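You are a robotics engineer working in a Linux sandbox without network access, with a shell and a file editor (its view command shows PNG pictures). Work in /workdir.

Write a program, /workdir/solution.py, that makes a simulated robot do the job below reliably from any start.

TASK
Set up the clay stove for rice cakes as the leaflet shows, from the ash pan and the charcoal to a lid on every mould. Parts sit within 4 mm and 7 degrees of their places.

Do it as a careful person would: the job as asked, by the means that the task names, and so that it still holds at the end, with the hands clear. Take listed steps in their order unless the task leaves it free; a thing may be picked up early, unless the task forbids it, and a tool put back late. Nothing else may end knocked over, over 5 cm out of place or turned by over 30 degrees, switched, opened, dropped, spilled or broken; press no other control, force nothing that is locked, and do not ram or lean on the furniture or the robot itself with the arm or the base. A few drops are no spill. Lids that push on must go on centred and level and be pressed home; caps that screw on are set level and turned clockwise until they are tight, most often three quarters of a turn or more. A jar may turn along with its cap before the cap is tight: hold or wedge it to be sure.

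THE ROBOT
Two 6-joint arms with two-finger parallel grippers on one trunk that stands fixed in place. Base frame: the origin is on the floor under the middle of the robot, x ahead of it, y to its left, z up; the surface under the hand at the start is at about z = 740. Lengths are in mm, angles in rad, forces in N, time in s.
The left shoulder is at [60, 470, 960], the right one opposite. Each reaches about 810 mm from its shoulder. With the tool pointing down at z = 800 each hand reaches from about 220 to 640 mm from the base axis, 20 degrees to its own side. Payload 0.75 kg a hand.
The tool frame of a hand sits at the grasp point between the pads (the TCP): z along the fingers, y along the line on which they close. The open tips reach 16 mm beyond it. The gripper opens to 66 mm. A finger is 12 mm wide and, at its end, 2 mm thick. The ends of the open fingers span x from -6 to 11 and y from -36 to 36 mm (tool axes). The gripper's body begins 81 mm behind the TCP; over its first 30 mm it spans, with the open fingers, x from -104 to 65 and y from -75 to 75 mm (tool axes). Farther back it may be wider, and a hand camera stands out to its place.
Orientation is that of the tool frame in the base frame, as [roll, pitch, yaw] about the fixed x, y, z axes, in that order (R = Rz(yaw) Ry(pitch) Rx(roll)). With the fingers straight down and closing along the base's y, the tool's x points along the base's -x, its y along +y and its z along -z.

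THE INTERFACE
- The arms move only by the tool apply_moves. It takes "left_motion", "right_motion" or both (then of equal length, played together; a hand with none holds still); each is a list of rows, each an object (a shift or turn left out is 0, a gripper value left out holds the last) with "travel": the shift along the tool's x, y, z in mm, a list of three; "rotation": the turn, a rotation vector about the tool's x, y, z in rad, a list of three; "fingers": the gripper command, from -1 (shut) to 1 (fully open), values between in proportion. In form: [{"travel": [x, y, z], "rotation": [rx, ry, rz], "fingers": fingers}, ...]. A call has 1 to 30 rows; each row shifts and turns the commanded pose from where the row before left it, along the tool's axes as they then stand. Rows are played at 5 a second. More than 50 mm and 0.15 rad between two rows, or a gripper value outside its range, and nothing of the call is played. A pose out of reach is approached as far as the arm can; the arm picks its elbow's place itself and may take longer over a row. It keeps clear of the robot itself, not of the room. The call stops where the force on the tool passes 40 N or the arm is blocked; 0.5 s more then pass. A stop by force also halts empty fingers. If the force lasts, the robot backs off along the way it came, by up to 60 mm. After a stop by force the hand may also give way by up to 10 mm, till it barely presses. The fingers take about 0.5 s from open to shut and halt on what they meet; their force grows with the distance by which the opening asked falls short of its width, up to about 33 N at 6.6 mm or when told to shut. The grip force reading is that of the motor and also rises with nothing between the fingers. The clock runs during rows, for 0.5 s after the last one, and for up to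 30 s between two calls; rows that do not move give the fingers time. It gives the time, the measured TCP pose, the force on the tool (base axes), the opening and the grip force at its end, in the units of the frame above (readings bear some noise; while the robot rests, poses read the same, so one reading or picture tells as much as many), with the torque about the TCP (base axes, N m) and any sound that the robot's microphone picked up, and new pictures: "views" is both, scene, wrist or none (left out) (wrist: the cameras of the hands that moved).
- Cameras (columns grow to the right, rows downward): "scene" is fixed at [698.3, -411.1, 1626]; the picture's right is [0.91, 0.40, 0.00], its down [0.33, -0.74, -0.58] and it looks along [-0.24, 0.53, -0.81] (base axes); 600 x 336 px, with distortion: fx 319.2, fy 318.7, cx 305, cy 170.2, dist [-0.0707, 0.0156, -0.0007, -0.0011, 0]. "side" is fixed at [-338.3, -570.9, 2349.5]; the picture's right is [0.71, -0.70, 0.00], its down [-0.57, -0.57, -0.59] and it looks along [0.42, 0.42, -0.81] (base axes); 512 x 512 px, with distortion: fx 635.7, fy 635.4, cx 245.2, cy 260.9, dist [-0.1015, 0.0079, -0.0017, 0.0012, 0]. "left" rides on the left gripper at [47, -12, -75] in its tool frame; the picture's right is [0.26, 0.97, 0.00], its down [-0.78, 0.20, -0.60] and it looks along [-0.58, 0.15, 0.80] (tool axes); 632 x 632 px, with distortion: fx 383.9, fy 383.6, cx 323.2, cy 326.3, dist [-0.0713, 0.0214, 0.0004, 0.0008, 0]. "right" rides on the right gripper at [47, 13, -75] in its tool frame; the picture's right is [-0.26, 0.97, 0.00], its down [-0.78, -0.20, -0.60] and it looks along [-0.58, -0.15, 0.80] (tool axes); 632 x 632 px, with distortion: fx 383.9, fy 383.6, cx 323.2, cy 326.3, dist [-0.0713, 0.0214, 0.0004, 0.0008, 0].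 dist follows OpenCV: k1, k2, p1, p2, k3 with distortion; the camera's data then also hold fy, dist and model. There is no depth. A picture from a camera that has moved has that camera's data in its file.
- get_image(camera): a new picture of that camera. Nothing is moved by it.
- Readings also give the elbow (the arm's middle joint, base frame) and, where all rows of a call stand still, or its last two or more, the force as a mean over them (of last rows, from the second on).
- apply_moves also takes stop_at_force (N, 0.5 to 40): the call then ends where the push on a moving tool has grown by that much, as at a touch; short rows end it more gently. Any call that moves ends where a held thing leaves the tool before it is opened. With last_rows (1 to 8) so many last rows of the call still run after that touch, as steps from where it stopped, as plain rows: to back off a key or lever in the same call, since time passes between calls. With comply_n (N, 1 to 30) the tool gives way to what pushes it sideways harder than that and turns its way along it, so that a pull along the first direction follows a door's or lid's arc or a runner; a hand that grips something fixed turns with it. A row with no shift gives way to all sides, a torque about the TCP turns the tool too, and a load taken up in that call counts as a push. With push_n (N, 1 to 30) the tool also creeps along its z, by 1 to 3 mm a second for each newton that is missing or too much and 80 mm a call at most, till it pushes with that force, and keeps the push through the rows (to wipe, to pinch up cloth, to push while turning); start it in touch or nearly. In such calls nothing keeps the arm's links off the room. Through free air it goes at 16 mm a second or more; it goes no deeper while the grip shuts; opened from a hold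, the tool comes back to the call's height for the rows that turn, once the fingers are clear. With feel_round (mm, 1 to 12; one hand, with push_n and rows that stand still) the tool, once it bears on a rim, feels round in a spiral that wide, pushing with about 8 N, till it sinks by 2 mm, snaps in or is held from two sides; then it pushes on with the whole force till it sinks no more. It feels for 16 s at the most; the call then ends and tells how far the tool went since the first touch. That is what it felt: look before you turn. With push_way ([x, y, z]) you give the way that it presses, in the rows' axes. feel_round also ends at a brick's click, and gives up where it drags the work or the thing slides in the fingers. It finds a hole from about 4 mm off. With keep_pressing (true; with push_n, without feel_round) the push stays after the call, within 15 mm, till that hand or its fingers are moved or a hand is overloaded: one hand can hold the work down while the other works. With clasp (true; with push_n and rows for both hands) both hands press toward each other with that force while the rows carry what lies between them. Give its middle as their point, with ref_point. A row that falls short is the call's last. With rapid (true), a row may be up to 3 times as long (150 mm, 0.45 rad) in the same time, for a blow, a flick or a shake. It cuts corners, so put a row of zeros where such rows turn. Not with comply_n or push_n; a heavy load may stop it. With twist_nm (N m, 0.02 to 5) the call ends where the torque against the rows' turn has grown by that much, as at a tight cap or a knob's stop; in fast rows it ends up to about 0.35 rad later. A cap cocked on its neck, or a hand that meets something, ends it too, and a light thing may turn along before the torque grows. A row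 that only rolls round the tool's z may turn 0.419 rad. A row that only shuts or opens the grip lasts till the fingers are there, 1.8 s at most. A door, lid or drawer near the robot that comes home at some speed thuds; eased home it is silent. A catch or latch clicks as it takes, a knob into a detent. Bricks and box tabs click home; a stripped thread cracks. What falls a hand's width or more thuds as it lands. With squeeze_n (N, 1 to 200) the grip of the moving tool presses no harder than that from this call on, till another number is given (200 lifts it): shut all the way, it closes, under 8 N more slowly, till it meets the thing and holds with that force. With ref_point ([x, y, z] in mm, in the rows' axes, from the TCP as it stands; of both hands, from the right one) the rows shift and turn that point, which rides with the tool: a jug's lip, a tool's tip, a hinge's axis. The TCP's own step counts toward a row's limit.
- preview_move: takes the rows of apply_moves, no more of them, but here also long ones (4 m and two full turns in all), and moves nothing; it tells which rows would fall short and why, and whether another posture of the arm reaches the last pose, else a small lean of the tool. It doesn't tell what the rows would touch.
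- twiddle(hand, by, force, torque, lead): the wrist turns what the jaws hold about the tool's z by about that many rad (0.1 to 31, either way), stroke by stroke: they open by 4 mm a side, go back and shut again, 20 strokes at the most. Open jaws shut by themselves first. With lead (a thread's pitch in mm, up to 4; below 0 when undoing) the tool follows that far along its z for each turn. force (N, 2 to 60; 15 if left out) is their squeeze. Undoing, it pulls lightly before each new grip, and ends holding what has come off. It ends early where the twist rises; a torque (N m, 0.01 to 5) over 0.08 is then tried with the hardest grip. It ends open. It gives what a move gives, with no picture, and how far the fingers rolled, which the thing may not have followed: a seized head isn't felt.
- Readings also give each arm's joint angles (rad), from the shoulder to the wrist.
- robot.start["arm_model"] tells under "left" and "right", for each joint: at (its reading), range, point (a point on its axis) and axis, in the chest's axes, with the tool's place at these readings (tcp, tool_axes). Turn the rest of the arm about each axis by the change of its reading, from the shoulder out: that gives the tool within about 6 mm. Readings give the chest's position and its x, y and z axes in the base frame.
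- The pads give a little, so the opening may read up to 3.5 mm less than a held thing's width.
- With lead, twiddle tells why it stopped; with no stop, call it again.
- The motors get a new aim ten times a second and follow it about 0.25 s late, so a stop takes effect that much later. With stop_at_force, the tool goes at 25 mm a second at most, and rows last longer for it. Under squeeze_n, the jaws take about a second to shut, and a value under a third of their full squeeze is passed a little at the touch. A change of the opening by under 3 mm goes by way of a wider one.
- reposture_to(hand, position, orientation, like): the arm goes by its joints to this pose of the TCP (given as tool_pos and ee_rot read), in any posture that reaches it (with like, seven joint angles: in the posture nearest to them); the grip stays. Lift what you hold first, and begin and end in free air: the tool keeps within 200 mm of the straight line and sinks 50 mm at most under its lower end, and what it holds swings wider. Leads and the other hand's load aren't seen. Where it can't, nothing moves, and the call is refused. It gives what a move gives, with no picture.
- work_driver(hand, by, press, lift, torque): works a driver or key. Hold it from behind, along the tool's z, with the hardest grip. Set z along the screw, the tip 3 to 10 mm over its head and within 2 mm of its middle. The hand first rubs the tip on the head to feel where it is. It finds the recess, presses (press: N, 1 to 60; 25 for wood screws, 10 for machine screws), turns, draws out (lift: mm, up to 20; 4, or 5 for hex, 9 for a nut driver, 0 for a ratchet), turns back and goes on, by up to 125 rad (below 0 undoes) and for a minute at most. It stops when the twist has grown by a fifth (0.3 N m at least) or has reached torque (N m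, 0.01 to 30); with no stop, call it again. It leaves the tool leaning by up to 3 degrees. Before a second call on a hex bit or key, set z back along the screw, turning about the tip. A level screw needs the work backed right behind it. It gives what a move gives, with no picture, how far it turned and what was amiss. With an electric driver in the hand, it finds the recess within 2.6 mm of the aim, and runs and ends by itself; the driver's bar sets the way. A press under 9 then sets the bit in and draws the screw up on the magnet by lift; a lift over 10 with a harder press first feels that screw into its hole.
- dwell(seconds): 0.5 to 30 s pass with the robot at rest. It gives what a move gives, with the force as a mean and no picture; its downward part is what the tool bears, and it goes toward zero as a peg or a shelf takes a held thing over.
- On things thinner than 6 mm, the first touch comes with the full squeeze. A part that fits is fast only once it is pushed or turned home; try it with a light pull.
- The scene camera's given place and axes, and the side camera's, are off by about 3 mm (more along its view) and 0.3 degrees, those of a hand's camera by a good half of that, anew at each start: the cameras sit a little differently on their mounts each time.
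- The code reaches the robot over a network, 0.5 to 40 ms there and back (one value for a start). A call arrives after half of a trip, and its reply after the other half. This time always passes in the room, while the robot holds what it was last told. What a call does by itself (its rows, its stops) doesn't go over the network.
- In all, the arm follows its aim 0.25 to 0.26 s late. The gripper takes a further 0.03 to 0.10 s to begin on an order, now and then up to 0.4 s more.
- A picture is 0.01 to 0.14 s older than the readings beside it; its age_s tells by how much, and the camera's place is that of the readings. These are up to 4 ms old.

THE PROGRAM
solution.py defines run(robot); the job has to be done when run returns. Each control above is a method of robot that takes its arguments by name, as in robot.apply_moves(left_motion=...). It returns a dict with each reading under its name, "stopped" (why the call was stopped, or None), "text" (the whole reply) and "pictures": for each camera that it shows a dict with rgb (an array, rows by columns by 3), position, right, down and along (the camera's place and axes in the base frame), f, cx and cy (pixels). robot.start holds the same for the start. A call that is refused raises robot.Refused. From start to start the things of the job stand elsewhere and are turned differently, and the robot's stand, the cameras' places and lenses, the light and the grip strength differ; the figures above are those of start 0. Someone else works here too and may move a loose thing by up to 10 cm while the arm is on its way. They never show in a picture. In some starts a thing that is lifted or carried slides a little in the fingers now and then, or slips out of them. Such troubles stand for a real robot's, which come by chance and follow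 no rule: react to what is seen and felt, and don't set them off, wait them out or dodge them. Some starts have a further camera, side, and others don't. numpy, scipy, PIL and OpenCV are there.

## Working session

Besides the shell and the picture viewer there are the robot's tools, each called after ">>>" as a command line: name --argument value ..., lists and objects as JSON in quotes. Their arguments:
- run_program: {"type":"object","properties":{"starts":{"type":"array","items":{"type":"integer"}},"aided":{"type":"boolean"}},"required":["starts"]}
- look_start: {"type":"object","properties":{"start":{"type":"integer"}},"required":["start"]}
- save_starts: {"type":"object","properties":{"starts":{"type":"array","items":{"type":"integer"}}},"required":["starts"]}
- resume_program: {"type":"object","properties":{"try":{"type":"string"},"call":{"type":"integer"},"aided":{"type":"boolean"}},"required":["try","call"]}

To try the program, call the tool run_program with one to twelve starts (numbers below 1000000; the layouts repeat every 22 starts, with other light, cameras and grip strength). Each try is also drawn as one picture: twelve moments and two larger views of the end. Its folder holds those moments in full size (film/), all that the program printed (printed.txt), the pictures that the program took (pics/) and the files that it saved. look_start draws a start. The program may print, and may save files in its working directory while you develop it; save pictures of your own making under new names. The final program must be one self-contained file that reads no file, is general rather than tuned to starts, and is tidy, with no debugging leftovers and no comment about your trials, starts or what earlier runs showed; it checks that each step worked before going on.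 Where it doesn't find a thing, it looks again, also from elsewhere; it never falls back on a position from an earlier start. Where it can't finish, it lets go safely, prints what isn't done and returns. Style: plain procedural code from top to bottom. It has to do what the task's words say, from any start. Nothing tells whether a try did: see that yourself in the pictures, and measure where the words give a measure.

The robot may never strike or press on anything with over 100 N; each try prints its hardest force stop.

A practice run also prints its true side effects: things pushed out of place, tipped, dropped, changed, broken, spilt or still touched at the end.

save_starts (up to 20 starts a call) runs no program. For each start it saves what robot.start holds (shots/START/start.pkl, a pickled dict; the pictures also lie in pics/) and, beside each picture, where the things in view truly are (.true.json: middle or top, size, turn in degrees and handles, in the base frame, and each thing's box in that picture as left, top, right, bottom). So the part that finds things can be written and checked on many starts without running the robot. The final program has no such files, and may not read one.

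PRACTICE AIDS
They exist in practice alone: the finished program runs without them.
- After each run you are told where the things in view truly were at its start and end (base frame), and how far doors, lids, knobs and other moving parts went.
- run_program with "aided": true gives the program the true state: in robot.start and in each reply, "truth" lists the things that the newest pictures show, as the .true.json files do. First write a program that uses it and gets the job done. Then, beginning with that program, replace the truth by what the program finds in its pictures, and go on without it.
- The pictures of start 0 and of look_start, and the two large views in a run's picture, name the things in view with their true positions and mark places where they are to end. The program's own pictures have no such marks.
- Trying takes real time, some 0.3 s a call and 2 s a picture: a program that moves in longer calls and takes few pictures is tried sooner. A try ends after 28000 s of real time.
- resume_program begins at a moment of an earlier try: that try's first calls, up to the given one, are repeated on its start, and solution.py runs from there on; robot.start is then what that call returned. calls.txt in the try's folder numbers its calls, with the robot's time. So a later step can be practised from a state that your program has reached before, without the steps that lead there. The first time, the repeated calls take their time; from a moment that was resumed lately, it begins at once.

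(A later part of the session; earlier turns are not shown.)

```bash
cd /workdir && sed -n 1,320p src/p4_work.py
```

```text
# ---------------------------------------------------------------- going and looking

PARKED = {'left': frame((330, 620, 1040), hand_axes(20 * DEG, 0)), 'right': frame((310, -490, 1040), hand_axes(0, 0))}

# Places on the table to look at, with the hand's heading and tilt in degrees.
SURVEY = [('left', 340, 560, 10, -12), ('left', 480, 350, -70, -8), ('left', 340, 150, 10, -15),
          ('right', 400, -80, 100, -10), ('right', 400, -260, 10, -12), ('right', 620, -130, 30, 0),
          ('right', 340, 60, 30, -10), ('right', 470, -400, -50, -8), ('left', 620, 200, -30, 0),
          ('left', 520, 580, 0, -10), ('left', 380, 800, 70, -10)]


def move(job, arm, poses, **options):
    if not follow(job, arm, poses, **options):
        raise Trouble(f'the {arm.name} arm was stopped: {job.reply["stopped"] or "out of reach"}')


def settle(job, arm, pose, within, tries=4):
    """Corrects the tool's place until it is that close across, and twice that close in height."""
    for _ in range(tries):
        if norm(miss(arm, pose) * [1, 1, 0.5]) < within:
            break
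        move(job, arm, [pose])


def park(job, arm):
    if not arm.parked:
        move(job, arm, route(job, arm, PARKED[arm.name]))
        arm.parked = True


def go(job, arm, goal, **options):
    """Takes the tool to a pose in free air, with the other arm out of the way."""
    for each in job.arms:
        if each.adrift:
            anchor(job, each)
        if each is not arm:
            park(job, each)
    move(job, arm, route(job, arm, goal), **options)


def look_from(job, arm, pose, seek=False):
    go(job, arm, pose, picture=True, opening=None if arm.held else OPEN)
    return look(job, arm, seek)


def look_at(job, target, distance, **choices):
    """Looks at a place with the arm that does so more easily."""
    views = [(best_view(job, arm, target, distance, **choices), arm) for arm in job.arms]
    best = easiest((view[0] + 15 * arm.parked, view[1], arm) for view, arm in views if view)
    return best and look_from(job, best[2], best[1], seek=True)


def look_for(job, thing, distance, headings=ROUND):
    """Looks where a part should be. A pan in the stove shows only from the front."""
    if thing.kind == 'pan' and thing.base:
        headings = bearing(place(thing)[:3, 1]) + np.array([-25, 0, 25]) * DEG
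        look_at(job, carried(place(thing), [0, -50, 20]), 0.8 * distance, headings=headings, tilts=(15, 25, 35))
    else:
        look_at(job, spot(thing) + {'stove': 100, 'plate': 50}.get(thing.kind, 0) * UP, distance, headings=headings)


def survey(job, kinds):
    """Looks over the whole table, in up to three rounds, until the map has every part of these kinds."""
    for shift, turn in ((0, 0), (-45, 35), (45, -35)):
        for name, x, y, heading, tilt in SURVEY:
            if set(kinds) & set(lacking(job)):
                arm = job.arms[name == 'right']
                look_from(job, arm, view_pose(arm, [x, y + shift, TABLE], 400, (heading + turn) * DEG, tilt * DEG), seek=True)


def take_stock(job):
    """Seeks the parts that have gone missing: first near where they were, then all over the table."""
    if any(thing.misses for thing in job.things):
        for distance, headings in ((300, ROUND), (400, ROUND[3::6]), (240, ROUND[::6])):
            for thing in sorted(job.things, key=lambda thing: thing.kind != 'stove'):
                if thing.misses and thing.kind in lacking(job):
                    look_for(job, thing, distance, headings)
        survey(job, [thing.kind for thing in job.things if thing.misses])
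    for thing in [thing for thing in job.things if thing.misses]:
        if thing.kind == 'stove':
            raise Trouble('the stove was not found again')
        forget(job, thing)


# ---------------------------------------------------------------- taking and setting down

def holding(arm):
    return bool(arm.held) and max(arm.plan.width - 6, arm.plan.width / 2) < arm.opening < arm.plan.width + 5


def check_hold(arm):
    """Makes sure from the opening that the part is still in the fingers."""
    if not holding(arm):
        raise Trouble(f'the {arm.held.kind} slipped out of the fingers')
    log('  hold', arm)


def check_level(arm):
    """Makes sure that the held part has not swung so far that the hand would hit something on setting it level."""
    check_hold(arm)
    if lean_of(arm.plan.hold @ arm.grasp) > 11 * DEG:
        raise Trouble(f'the {arm.held.kind} has swung in the fingers')


def check_stove(job, *views):
    """Makes sure that the stove is not missing, and that it or a part on it showed in one of these views."""
    marks = [thing for thing in job.things if thing.kind == 'stove' or thing.seated]
    if stove_of(job).misses or (views and not any(thing.seen == view.time for thing in marks for view in views)):
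        stove_of(job).misses += 1
        raise Trouble('the stove is not where it was seen')


def carry(job, arm, poses, **options):
    """Moves the held part, and looks at it and at what lies ahead."""
    move(job, arm, poses, picture=True, **options)
    look(job, arm)
    check_hold(arm)


def cramped(arm, pose, kind, rings):
    """Whether the hand would touch something on taking or leaving that kind of part at this pose."""
    return room(arm, pose, joints_for(arm, pose), HANDLING[kind].opening, rings) + arm.daring < -4


def check_pick(job, plan, planned):
    """Makes sure from the last picture that the part can be taken as planned, and gives the tool's pose for that."""
    arm, thing = plan.arm, plan.thing
    view = look(job, arm)
    pose = pick_pose(thing, plan.hold, plan.heading)
    log('take', job, arm, plan)
    if thing.seen != view.time:
        thing.misses += 1
        raise Trouble(f'the {thing.kind} is not where it was seen')
    if norm(pose[:3, 3] - planned[:3, 3]) > 15:
        raise Trouble(f'the {thing.kind} has moved')
    if cramped(arm, pose, thing.kind, rings_round(job, thing, thing.base)):
        raise Trouble(f'something has come in the way of the {thing.kind}')
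    return pose


def lift_off(job, arm, pose):
    """Lifts the part that has been gripped at this pose. From under the stove's flaring wall it is first drawn out."""
    axis = spot(stove_of(job))[:2]
    hull = carried(pose @ arm.grasp, np.vstack(HULLS[arm.held.kind]))
    tucked = 130 - norm(hull[:, :2] - axis, axis=1).min()
    if tucked > 0 and norm(hull[:, :2].mean(0) - axis) > 135:
        pose = shifted(pose, tucked * way(bearing(hull[:, :2].mean(0) - axis)) + 4 * UP)
        move(job, arm, line(tool(arm), pose, 10), touching=True)
    carry(job, arm, line(tool(arm), shifted(pose, 35 * UP), 14))


def sink(job, arm, poses):
    """Lowers the fingers round a part and tells whether they got down. Friction yields to one more push, a part does not."""
    move(job, arm, poses, touching=True)
    short = miss(arm, poses[-1])[2]
    log('  sink %.1f' % short)
    if short > 4:
        move(job, arm, [shifted(poses[-1], -min(short, 7) * UP)], touching=True)
        log('  sink again %.1f' % miss(arm, poses[-1])[2])
    return miss(arm, poses[-1])[2] < 4


def take(job, plan):
    """Looks at the part from close by, takes it and lifts it."""
    arm, thing, how = plan.arm, plan.thing, HANDLING[plan.thing.kind]
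    pose = pick_pose(thing, plan.hold, plan.heading)
    go(job, arm, within_reach(arm, backed_off(pose, how.distance)), picture=True, opening=OPEN)
    pose = check_pick(job, plan, pose)
    if how.distance > 70:
        move(job, arm, line(tool(arm), backed_off(pose, 50), 30), picture=True)
        pose = check_pick(job, plan, pose)
    above = backed_off(pose, 22)
    move(job, arm, line(tool(arm), above, 30), opening=how.opening)
    settle(job, arm, above, 2.0)
    if not sink(job, arm, line(above, pose, 12)):
        loosen(job, thing, 8, 5 * DEG)
        raise Trouble(f'the fingers landed on the {thing.kind}')
    settle(job, arm, pose, 1.6, 2)
    taken_at = tool(arm)
    grip(job, arm, 0)
    if not max(plan.width - 5, plan.width / 2) < arm.opening < plan.width + 3:
        loosen(job, thing, 8, 5 * DEG)
        raise Trouble(f'the fingers missed the {thing.kind}')
    arm.grasp = inv(taken_at) @ pose @ inv(plan.hold)
    arm.grasp[1, 3] = inv(plan.hold)[1, 3]
    arm.held, arm.plan, arm.mishaps = thing, plan, 0
    forget(job, thing)
    if not (thing.kind == 'pan' and thing.base):
        lift_off(job, arm, pose)


def let_go(job, arm, base=None):
    """Opens the fingers and puts the part on the map where it was."""
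    kind, pose = arm.held.kind, tool(arm) @ arm.grasp
    arm.held = None
    grip(job, arm, min(arm.plan.width + 12, OPEN))
    if base:
        return remember(job, kind, inv(place(base)) @ pose, [2.5] * 3 + [2 / RADIUS[kind]] * 3, base, 1)
    return remember(job, kind, on_table(pose), ON_TABLE * [3, 3, 1, 1, 1, 0.05], None, 1)


def step_back(job, arm, distance):
    """Draws the open hand off what it has set down, and looks at it."""
    start = tool(arm)
    clear = shifted(start, 16 * UP)
    move(job, arm, line(start, clear, 12), touching=True)
    move(job, arm, line(clear, within_reach(arm, backed_off(clear, distance - 16)), 30), picture=True, opening=OPEN)
    return look(job, arm)


def set_aside(job, arm, target, turn):
    """Sets the held part down on the table."""
    kind = arm.held.kind

    def pose_at(height):
        return shifted(upright(target, turn) @ inv(arm.grasp), height * UP)

    if norm(miss(arm, pose_at(0))) > 45:
        look_from(job, arm, within_reach(arm, pose_at(35)))
        check_hold(arm)
        if cramped(arm, pose_at(0), kind, rings_besides(job)):
            raise Trouble(f'the hand has no room to set the {kind} down')
    move(job, arm, line(tool(arm), pose_at(0), 10), touching=True)
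    let_go(job, arm)
    step_back(job, arm, HANDLING[kind].distance)


def shift_part(job, plan):
    take(job, plan)
    set_aside(job, plan.arm, plan.target, plan.turn)


def set_in(job, plan, seat):
    """Carries the held part over its seat, looks at both, and lowers it in without pressing on what is below."""
    arm, entry = plan.arm, seat.entry

    def pose_at(height):
        return shifted(upright(aim_at(job, seat), plan.turn) @ inv(arm.grasp), height * UP)

    first = look_from(job, arm, within_reach(arm, pose_at(max(entry + 25, LEVEL['plate'] - LEVEL[seat.kind] + 20))))
    check_level(arm)
    check_stove(job)
    carry(job, arm, line(tool(arm), pose_at(entry), 14))
    check_stove(job, first, arm.view)
    settle(job, arm, pose_at(entry), 1.2)
    move(job, arm, line(pose_at(entry), pose_at(4), 7))
    tips_gap = gaps(carried(pose_at(0), finger_points(OPEN)), solids_of(parts(job, 'plate'))).min()
    last = pose_at(np.clip(1.5 - tips_gap, 0.5, 3))
    for _ in range(3):
        settle(job, arm, pose_at(4), 0.8, 3)
        move(job, arm, [last], touching=True)
        log('  down', np.round(miss(arm, pose_at(0)), 1), 'tips %.1f' % tips_gap)
        if norm(miss(arm, last)[:2]) < 1:
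            break
    thing = let_go(job, arm, stove_of(job))
    step_back(job, arm, HANDLING[seat.kind].distance)
    return thing


def note_fall(job, arm):
    """Puts a part that has left the fingers on the map below the hand, to be sought there."""
    kind, stove, pose = sort_of(arm.held.kind), stove_of(job), upright(tool(arm) @ arm.grasp)
    on_stove = inv(stove.pose) @ pose
    if norm(on_stove[:2, 3]) < (182 if kind == 'pan' else 120):
        on_stove[2, 3] = LEVEL.get(kind, 5)
        fallen = remember(job, kind, on_stove, [6, 6, 5, 0.1, 0.1, 0.1], stove)
    else:
        fallen = remember(job, kind, on_table(pose), ON_TABLE * [8, 8, 1, 1, 1, 0.1])
    fallen.misses, arm.held = 1, None


def put_down(job, arm):
    """Sets the held part down on the table: where it is if it hangs low and clear, or else on the nearest free spot."""
    pose, kind, rings = tool(arm) @ arm.grasp, arm.held.kind, rings_besides(job)
    clear = gaps(carried(on_table(pose), np.vstack(HULLS[kind])), rings).min() > 3
    arm.mishaps += 1
    if arm.mishaps == 1 and pose[2, 3] < TABLE + 40 and clear and not cramped(arm, on_table(pose) @ inv(arm.grasp), kind, rings):
        return set_aside(job, arm, on_table(pose), 0)
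    lift_clear(job, arm)
    spots = free_spots(job, kind, lambda point: norm(point - pose[:3, 3]))[:40]
    drops = [(best_drop(job, arm, kind, inv(arm.grasp), target), target) for target in spots]
    best = easiest((drop[0] + 0.3 * norm((target - pose)[:3, 3]), target, drop[1]) for drop, target in drops if drop)
    if not best:
        raise Trouble(f'there is no room to put the {kind} down')
    set_aside(job, arm, best[1], best[2])


def lift_clear(job, arm):
    if tool(arm)[2, 3] < TABLE + 220:
        follow(job, arm, line(tool(arm), within_reach(arm, backed_off(tool(arm), 45)), 15), touching=True)


def recover(job):
    """After a trouble, empties both hands and lifts them clear."""
    for arm in sorted(job.arms, key=lambda arm: bool(arm.held)):
        if not arm.parked:
            arm.failed_at.append(tool(arm))
        if arm.held and not holding(arm):
            note_fall(job, arm)
        if not arm.held:
            grip(job, arm, max(arm.opening + 8, 30) if arm.opening < 58 else OPEN)
            lift_clear(job, arm)
        elif arm.held.kind == 'pan' and in_doorway(job, arm):
            leave_pan(job, arm)
        else:
            put_down(job, arm)


# ---------------------------------------------------------------- the stove and the ash pan

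# The doorway is only 3 mm wider than the pan. So the pan goes in askew, one corner first, is laid
# against that corner's jamb and only then straightened. Each row gives, for the pan's nose: the
# distance from home, the height over the sill, the shift to the side and the skew in degrees.
PAN_WAY = np.array([(140, 45, -2.5, 13), (128, 16, -2.5, 13), (128, -3, -2.5, 13),
                    (126, 2.3, -2.5, 13), (122.5, 2.3, -2.5, 13), (119.5, 2.3, -2.5, 13),
                    (116, 2.3, -2.5, 13), (112, 1.8, -2.5, 13), (108.5, 1, -1.5, 13), (106, 0.5, 1.5, 13), (104, 0, 4, 13),
                    (101.5, 0, 4.5, 10), (99, 0, 5, 7), (96, 0, 5, 4.5), (92, 0, 4, 2), (87, 0, 2, 0),
                    (60, 0, 0, 0), (30, 0, 0, 0), (0, 0, 0, 0)])
```

```bash
cd /workdir && sed -n 320,600p src/p4_work.py; cat src/dev.py src/devlog.py; cat tmp/exp_mode.py
```

```text
                    (60, 0, 0, 0), (30, 0, 0, 0), (0, 0, 0, 0)])
PAN_DOWN, PAN_AIM, PAN_CORNER, PAN_STRAIGHTEN = PAN_WAY[:3], PAN_WAY[3:6], PAN_WAY[6:11], PAN_WAY[11:16]

# Changes to that way for second tries.
PAN_RETRIES = np.array([(0, 0, 0, 0), (0, -1.5, 0, 0), (0, 1.5, 0, 0), (0, 0, 2.5, 0), (0, 0, -2.5, 0), (0, -3, 0, 0), (0, 3, 0, 0)])

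# Dragged by its rim, the stove turns about a point this far beyond its middle, and trails the hand.
DRAG_PIVOT, DRAG_LAG = 75.0, 3 * DEG


def find_doorway(job):
    """The notches give the stove's turn but for half a round. A look at its wall settles that."""
    for distance in (270, 320, 230):
        stove, options = stove_of(job), []
        for flip in (0, np.pi):
            pose = upright(stove.pose, flip)
            headings = bearing(pose[:3, 1]) + np.array([-40, -20, 0, 20, 40]) * DEG
            for arm in job.arms:
                view = best_view(job, arm, carried(pose, [0, -110, 35]), distance, headings, (15, 25))
                options += [(view[0], view[1], arm, flip)] if view else []
        if not options:
            continue
        _, pose, arm, flip = easiest(options)
        view = look_from(job, arm, pose)
        pose = inv(camera(arm)) @ upright(stove.pose, flip)
        score = match(view, np.r_[JAMBS, LINTEL], pose)
        log('door', flip, round(score, 2))
        if stove.seen == view.time and in_sight(view, JAMBS, pose).mean() > 0.7 and not 0.25 < score < 0.4:
            if (score > 0.3) == bool(flip):
                turn_on_map(job, stove, np.pi)
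            return
    raise Trouble("the stove's opening was not found")


def pan_drawn(out, rise=0, side=0, skew=0):
    """The pan's pose from its home, for a row of its way. Its handle goes up as it comes out."""
    dip = 2 * DEG * np.clip((out - 15) / 50, 0, 1)
    return frame(PAN_NOSE + [side, -out, rise], rot_z(skew * DEG) @ rot_x(-dip)) @ frame(-PAN_NOSE)


def pan_way(job, arm, kind, hold, target, *ignored):
    """The effort of sliding the pan home along its own axis, or None. A nearly straight wrist steers badly."""
    poses = [target @ pan_drawn(*row) for row in PAN_WAY[[0, 2, 10, 15, 16, 18]]]
    swept = np.vstack([carried(pose, np.vstack(HULLS[kind])) for pose in poses])
    if gaps(swept, rings_besides(job, stove_of(job), *ignored)).min() < 0:
        return None
    straight = 150 * max(0.45 - joints_for(arm, poses[1] @ hold, 1)[4], 0)
    return easiest([(straight + effort(arm, [pose @ hold for pose in poses[:2] + poses[3::2]], 24, rings_besides(job, *ignored)), 0.0)])


def pans_lane(stove_pose):
    """Points that the pan and the hand pass on their way into the stove."""
    hand = carried(pinch(*HANDLING['pan'].holds[0][:2], 28 * DEG), np.vstack([HAND_BODY, finger_points(24)]))
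    points = np.vstack(HULLS['pan'] + [hand])
    return np.vstack([carried(stove_pose @ PAN_HOME @ pan_drawn(*row), points) for row in PAN_WAY[[2, 10, 15, 16, 17]]])


def in_pans_way(job, stove_pose):
    lane = pans_lane(stove_pose)
    return [thing for thing in job.things if thing.kind not in ('stove', 'pan') and gaps(lane, solids_of([thing])).min() < 12]


def turn_wanted(job):
    """The turn of the stove after which the pan can be slid in with room to spare, best the way of the last turn."""
    stove, pan = stove_of(job), parts(job, 'pan')[0]
    arm, turns = nearer_arm(job, place(pan)), np.arange(-180, 180, 5) * DEG
    efforts = np.full(len(turns), np.inf)
    for i, turn in enumerate(turns):
        pose = upright(stove.pose, turn)
        crowd, lane = in_pans_way(job, pose), pans_lane(pose)
        clearing = sum(10 + 0.3 * max(RADIUS[thing.kind] - norm(lane - spot(thing), axis=1).min(), 0) for thing in crowd)
        for tilt in TILTS[3:5]:
            found = pan_way(job, arm, 'pan', pinch(*HANDLING['pan'].holds[0][:2], tilt), pose @ PAN_HOME, pan, *crowd)
            efforts[i] = min(efforts[i], found[0] + tilt / DEG + clearing) if found else efforts[i]
    options = [(efforts[len(turns) // 2] - 15, 0.0)]
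    for spread in (0, 1, 2):
        worst = np.max([np.roll(efforts, step) for step in range(-spread, spread + 1)], 0)
        options += zip(worst + 20 * (2 - spread) + (0.15 + 0.5 * (turns * job.last_turn < 0)) * np.abs(turns) / DEG, turns)
    if not easiest(options):
        raise Trouble('there is no room to slide the pan in')
    log('turn wanted', np.round(np.array(easiest(options)) / [1, DEG]), 'now', np.round(options[0][0] + 15), 'door', round(bearing(-stove.pose[:3, 1]) / DEG))
    return easiest(options)[1]


def crampedness(job, shift):
    """How hard the small parts round the stove are to fetch, were the stove shifted so and full of lids."""
    stove = stove_of(job)
    pose = shifted(stove.pose, shift)
    total = 2 * max(norm(pose[:3, 3] - job.stove_home) - 42, 0) + 3 * max(135 - gaps(pose[None, :3, 3] + 5 * UP, rings_besides(job, stove))[0], 0)
    for thing in parts(job, 'mould') + parts(job, 'lid'):
        if norm(spot(thing) - job.stove_home) < (340 if spot(thing)[0] > job.stove_home[0] + 60 else 240):
            alone = Record(arms=job.arms, things=[imagined('stove', pose), imagined('all lids', pose)])
            total += min([cost for cost, _ in islice(ways_to_take(alone, thing, TILTS[::2], True), 4)] + [200])
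    return total


def stove_goal(job):
    """The spot, within 4 cm of where the stove stands, at which it is least in the way."""
    shifts = [np.zeros(3)] + [length * way(angle * DEG) for length in (20, 38) for angle in (90, 135, 180)]
    return spot(stove_of(job)) + min(shifts, key=lambda shift: crampedness(job, shift) + 0.3 * norm(shift))


def rim_places(job):
    """The directions from the stove's middle in which its rim can be pinched, clear of the notches."""
    return [stove_of(job).pose[:3, :3] @ way(angle) for angle in ROUND if abs(np.sin(angle)) > 0.3]


def turning_strokes(job, by):
    """The strokes that turn the stove by an angle, each with a cost for where it takes the stove."""
    stove, strokes = stove_of(job), []
    for out in rim_places(job):
        steps = [spun(np.eye(4), spot(stove) - DRAG_PIVOT * out, by * share) for share in eased(int(abs(by) / (3.5 * DEG)) + 2)]
        after = carried(steps[-1], spot(stove))
        astray = norm(after - job.stove_goal) + max(after[0] - job.stove_home[0] - 15, 0)
        strokes.append((astray + 2 * max(150 - gaps(after[None] + 5 * UP, rings_besides(job, stove))[0], 0), out, steps))
    return strokes


def pulling_strokes(job, shift):
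    """The strokes that shift the stove, best by the rim that leads."""
    steps = [frame(shift * (1 + 4 / norm(shift)) * share) for share in eased(int(norm(shift) / 8) + 2)]
    return [(100 * norm(out - shift / norm(shift)), out, steps) for out in rim_places(job) if abs(out @ shift) > 0.8 * norm(shift)]


def drag_stove(job, strokes, insist=False):
    """Pinches the stove's rim and drags it by the easiest of these strokes. To insist is to add what the soft arm gave."""
    stove, options = stove_of(job), []
    rings = rings_besides(job, stove)
    for cost, out, steps in strokes:
        for arm in job.arms:
            for side in (-1, 1):
                for tilt in (0, 15 * DEG):
                    start = pinch(spot(stove) + 120 * out + 118 * UP, bearing(out) + side * np.pi / 2, tilt)
                    poses = [backed_off(start, 50), start, steps[len(steps) // 2] @ start, steps[-1] @ start]
                    options.append((cost + effort(arm, poses, 36, rings) + 15 * arm.parked + tilt / DEG, arm, inv(stove.pose) @ start, steps))
    if not easiest(options):
        raise Trouble("the stove's rim is out of reach")
    _, arm, hold, steps = easiest(options)
    before = stove.pose
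    check_stove(job, look_from(job, arm, within_reach(arm, backed_off(stove.pose @ hold, 110))))
    stove = stove_of(job)
    if norm(spot(stove) - before[:3, 3]) > 15:
        raise Trouble('the stove has moved')
    start = stove.pose @ hold
    move(job, arm, line(tool(arm), backed_off(start, 16), 30), opening=36)
    settle(job, arm, backed_off(start, 16), 2.0)
    move(job, arm, line(tool(arm), start, 8), touching=True)
    grip(job, arm, 0)
    stove.misses = 1
    if not 7 < arm.opening < 30:
        raise Trouble("the fingers missed the stove's rim")
    start = tool(arm)
    end = steps[-1] @ start
    if follow(job, arm, [step @ start for step in steps], touching=True) and insist:
        follow(job, arm, line(end, shifted(end, -miss(arm, end) * [1, 1, 0]), 8), touching=True)
    stove.pose = on_table(tool(arm) @ inv(start) @ stove.pose)
    loosen(job, stove, 10, 6 * DEG)
    play(job, arm, [resting_command(arm)])
    grip(job, arm, 40)
    move(job, arm, line(tool(arm), within_reach(arm, shifted(tool(arm), 50 * UP)), 20))
    take_stock(job)
    log('drag', np.round(step_of(steps[-1])[5] / DEG), 'turned', np.round(step_of(stove_of(job).pose @ inv(before))[5] / DEG, 1), 'shift', np.round((stove_of(job).pose - before)[:2, 3]), 'planned', np.round((steps[-1] @ before - before)[:2, 3]), 'from home', np.round(spot(stove_of(job)) - job.stove_home)[:2], 'goal', np.round(job.stove_goal - job.stove_home)[:2])


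def make_way_for_pan(job):
    """Turns the stove's opening toward free table, pulls it out of the arms' way, and clears its opening."""
    for _ in range(10):
        turn, shift = turn_wanted(job), (job.stove_goal - spot(stove_of(job))) * [1, 1, 0]
        if turn:
            job.last_turn = turn
            drag_stove(job, turning_strokes(job, turn / np.ceil(abs(turn) / (36 * DEG)) + DRAG_LAG * np.sign(turn)))
        elif job.pulls < 3 and norm(shift) > 10 and crampedness(job, np.zeros(3)) > crampedness(job, shift) + 15:
            job.pulls += 1
            drag_stove(job, pulling_strokes(job, shift), insist=True)
        else:
            break
    lane = pans_lane(stove_of(job).pose)
    for thing in in_pans_way(job, stove_of(job).pose):
        best = plan_clearing(job, thing, lambda pose: gaps(lane, solids_of([imagined(thing.kind, pose)])).min() > 18)
        if best:
            shift_part(job, best[1])


def doubt_stove(job):
    """Marks the stove to be measured afresh by its notches, as it may have been pushed round."""
    loosen(job, stove_of(job), 4, 5 * DEG)
    stove_of(job).misses = 1


def check_doorway(job, plan):
    """Looks from where the hand will hold the pan, and makes sure that the jambs are where the map has them."""
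    check_stove(job, look_from(job, plan.arm, plan.target @ pan_drawn(*PAN_WAY[0]) @ plan.hold))
    log('rehearse', job, plan.arm)
    stove = stove_of(job)
    jambs = stove.found.on_edge[np.isin(stove.found.edges[:, 0], JAMBS[:, 0])]
    if jambs.sum() < 0.55 * len(jambs):
        doubt_stove(job)
        take_stock(job)
        find_doorway(job)
        raise Trouble("the stove's opening is not where it was seen")
    if norm(carried(stove.pose, PAN_HOME[:3, 3]) - plan.target[:3, 3]) > 15:
        raise Trouble('the stove has moved')


def pan_nose(job, arm):
    """Where the nose of the held pan is: its distance from home, its height over the sill and its shift to the side."""
    side, along, rise = carried(inv(upright(stove_of(job).pose) @ PAN_HOME) @ tool(arm) @ arm.grasp, PAN_NOSE) - PAN_NOSE
    return np.array([-along, rise, side])


def in_doorway(job, arm):
    out, rise, side = pan_nose(job, arm)
    return out < 120 and abs(rise) < 15 and abs(side) < 30


def leave_pan(job, arm):
    """Lets go of the pan in the stove and draws the hand back."""
    thing = let_go(job, arm, stove_of(job))
    doubt_stove(job)
    thing.misses = 1
    out = shifted(tool(arm), -45 * tool(arm)[:3, 2])
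    move(job, arm, line(tool(arm), out, 15), touching=True)
    move(job, arm, line(out, backed_off(out, 50), 30), opening=OPEN)
    return thing


def enter_doorway(job, arm, pose_at, offset):
    """Aims the pan at the doorway by sight and feeds its nose in. Tells whether it went in."""
    carry(job, arm, line(tool(arm), pose_at(PAN_DOWN[2]), 10))
    for _ in range(3):
        for i, row in enumerate(PAN_AIM + offset):
            (carry if i else move)(job, arm, [pose_at(row)])
            log('  nose', np.round(pan_nose(job, arm), 1))
        if (np.abs(pan_nose(job, arm) - row[:3]) < [5, 1.3, 2.5]).all():
            break
    check_stove(job)
    for rows, slack in ((PAN_CORNER, 6.5), (PAN_STRAIGHTEN, 7)):
        move(job, arm, [pose_at(row) for row in rows + offset], touching=True)
        log('  in', offset, np.round(pan_nose(job, arm), 1), job.reply[arm.name + '_force'])
        if pan_nose(job, arm)[0] > rows[-1, 0] + slack:
            loosen(job, stove_of(job), 3, 0.5 * DEG)
            return False
    return True


def slide_in(job, plan, seat):
    """Brings the held pan to the doorway and slides it home. Where it is held up, it draws back and aims once more."""
    arm = plan.arm

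    def pose_at(row):
        return seat_pose(job, seat) @ pan_drawn(*row) @ inv(arm.grasp)

    def draw_back():
        if in_doorway(job, arm):
            by = (pan_nose(job, arm)[0] - PAN_DOWN[-1, 0]) * seat_pose(job, seat)[:3, 1]
            move(job, arm, line(tool(arm), shifted(tool(arm), by), 10), touching=True)

    if not plan.thing.base:
        look_from(job, arm, pose_at(PAN_DOWN[0]))
        check_level(arm)
        check_stove(job)
        move(job, arm, line(tool(arm), pose_at(PAN_DOWN[1]), 14))
    if pan_nose(job, arm)[0] > 95:
        for offset in (0, PAN_RETRIES[job.refusals % len(PAN_RETRIES)]):
            draw_back()
            if enter_doorway(job, arm, pose_at, offset):
                break
        else:
            draw_back()
            doubt_stove(job)
            job.refusals += 1
            raise Trouble('the pan did not go into the opening')
    start = pan_nose(job, arm)[0]
    move(job, arm, [pose_at([start - (start + 5) * share]) for share in eased(int(start / 12) + 2)], touching=True)
    log('  home', np.round(pan_nose(job, arm), 1), job.reply[arm.name + '_force'])
    return leave_pan(job, arm)

# ---- development only: records all calls
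import pickle as _pickle, copy as _copy, os as _os
np.set_printoptions(suppress=True, linewidth=200)
class _Rec:
    def __init__(s, robot):
        s._r = robot; s.start = robot.start; s.Refused = robot.Refused; s.log = []; s.states = {}; s._keep('start', {}, robot.start)
    def _keep(s, name, kw, r):
        d = {k: v for k, v in r.items() if k != 'pictures'}
        d['pictures'] = {c: {**{k: v for k, v in p.items() if k != 'rgb'}, 'hash': int(p['rgb'][::7, ::7].astype(np.int64).sum())} for c, p in (r.get('pictures') or {}).items()}
        s.log.append((name, kw, d))
    def __getattr__(s, name):
        def call(**kw):
            r = getattr(s._r, name)(**kw); s._keep(name, kw, r); return r
        return call
def _emit(text):
    open('dev.txt', 'a').write('%d %s\n' % (len(_rec.log) - 1, text))
_print = print
def print(*words):
    _emit('!! ' + ' '.join(map(str, words))); _print(*words)
class _Pick(_pickle.Pickler):
    def persistent_id(s, o):
        return 'x' if o is _rec or (isinstance(o, Record) and (hasattr(o, 'layers') or hasattr(o, 'on_edge'))) or (isinstance(o, dict) and 'pictures' in o) else None
class _Unpick(_pickle.Unpickler):
    def persistent_load(s, p): return None
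_try_to_fill = try_to_fill
def try_to_fill(job, seat, *a):
    import io
    f = io.BytesIO(); _Pick(f).dump(job); _rec.states[len(_rec.log) - 1] = f.getvalue()
    _try_to_fill(job, seat, *a)
_run = run
def run(robot):
    global _rec
    _rec = _Rec(robot)
    try:
        if robot.start['clock'] > 1:
            job = _Unpick(open('/workdir/tmp/resume.pkl', 'rb')).load(); job.robot = _rec; note(job, robot.start)
            _rec.states[0] = open('/workdir/tmp/resume.pkl', 'rb').read()
            set_up(job); finish(job)
        else:
            _run(_rec)
    finally:
        _pickle.dump(_rec.log, open('log.pkl', 'wb')); _pickle.dump(_rec.states, open('states.pkl', 'wb'))
        _print('clock', _rec.log[-1][2]['clock'], 'calls', len(_rec.log))

# ---- development only: experiments chosen in tmp/exp_mode.py
if _os.path.exists('/workdir/tmp/exp_mode.py'):
    exec(open('/workdir/tmp/exp_mode.py').read())

# ---- development log
_job = [None]
_note = note
def note(job, reply):
    _job[0] = job; _note(job, reply)
def log(*words):
    out = []; job = _job[0]
    for w in words:
        if w is job or w is None: continue
        if hasattr(w, 'shoulder'):
            out.append(w.name[0].upper() + ' t%d' % round(np.arccos(min(1, -tool(w)[2, 2])) / DEG))
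            if w.held: out.append('%s %s op %.1f' % (np.round(step_of(w.plan.hold @ w.grasp) / [1, 1, 1, DEG, DEG, DEG], 1), 'S%.2f' % w.held.found.support if w.held.seen == w.view.time else 'UNSEEN', w.opening))
            out.append('[' + ' '.join(t.kind[:2] + '%d' % (100 * t.found.support) for t in job.things if t.seen == w.view.time and (t.base or t.kind == 'stove')) + ']')
            out.append('miss:' + ','.join(t.kind for t in job.things if t.misses) if any(t.misses for t in job.things) else '')
        elif hasattr(w, 'heading'): out.append('%s %s %s clock %d' % (w.thing.kind, np.round(spot(w.thing)).astype(int), 'S%.2f' % w.thing.found.support if w.thing.seen == w.arm.view.time else 'UNSEEN', job.reply['clock']))
        elif hasattr(w, 'kind'): out.append('S%.2f' % w.found.support if w.seen else 'UNSEEN')
        else: out.append(str(w))
    _emit(' '.join(o for o in out if o))
_emit = print
# overturns small parts on purpose, near the stove, and goes on with the job
_rng = np.random.default_rng(5)
def _odd(job):
    return [(t['name'].split()[-1], np.round(t['centre']).astype(int).tolist(), int(t['tilt'])) for t in job.reply.get('truth') or [] if t['tilt'] > 8]
def _overturn(job, kind):
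    stove = spot(stove_of(job))
    def pose_of(target, heading): return pinch(target[:3, 3] + (62 if kind == 'mould' else 40) * UP, heading, (92 if kind == 'mould' else 72) * DEG)
    def drop(job, arm, kind, hold, target, leaving):
        rings = rings_besides(job, leaving)
        return easiest((effort(arm, [pose_of(target, h), backed_off(pose_of(target, h), 60)], OPEN, rings), h) for h in ROUND)
    spots = free_spots(job, 'mould', lambda p: norm(p - stove) + _rng.uniform(0, 250))[:12]
    for thing in sorted([t for t in parts(job, kind) if not t.base], key=lambda t: -spot(t)[1])[:3]:
        for target in spots:
            best = plan_move(job, ways_to_take(job, thing, [-40 * DEG], False), target, drop)
            if best:
                plan = best[1]; arm = plan.arm; end = pose_of(target, plan.turn)
                take(job, plan); go(job, arm, shifted(end, 30 * UP)); move(job, arm, line(tool(arm), end, 10))
                note_fall(job, arm); grip(job, arm, OPEN); step_back(job, arm, 60)
                _emit(f'INJECTED {kind} {_odd(job)}')
                return True
_ttf = try_to_fill
def try_to_fill(job, seat, *a):
    take_stock(job)
    _emit(f'state {_odd(job)} map {[(t.kind, np.round(spot(t)).astype(int).tolist()) for t in job.things if t.kind in OVERTURNED]}')
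    n = job.seats.index(seat) if False else [s is seat for s in job.seats].index(True)
    if n in (4, 5, 6, 11, 12, 13) and not hasattr(seat, 'done'):
        seat.done = True
        if _overturn(job, seat.kind): return
    _ttf(job, seat, *a)
```

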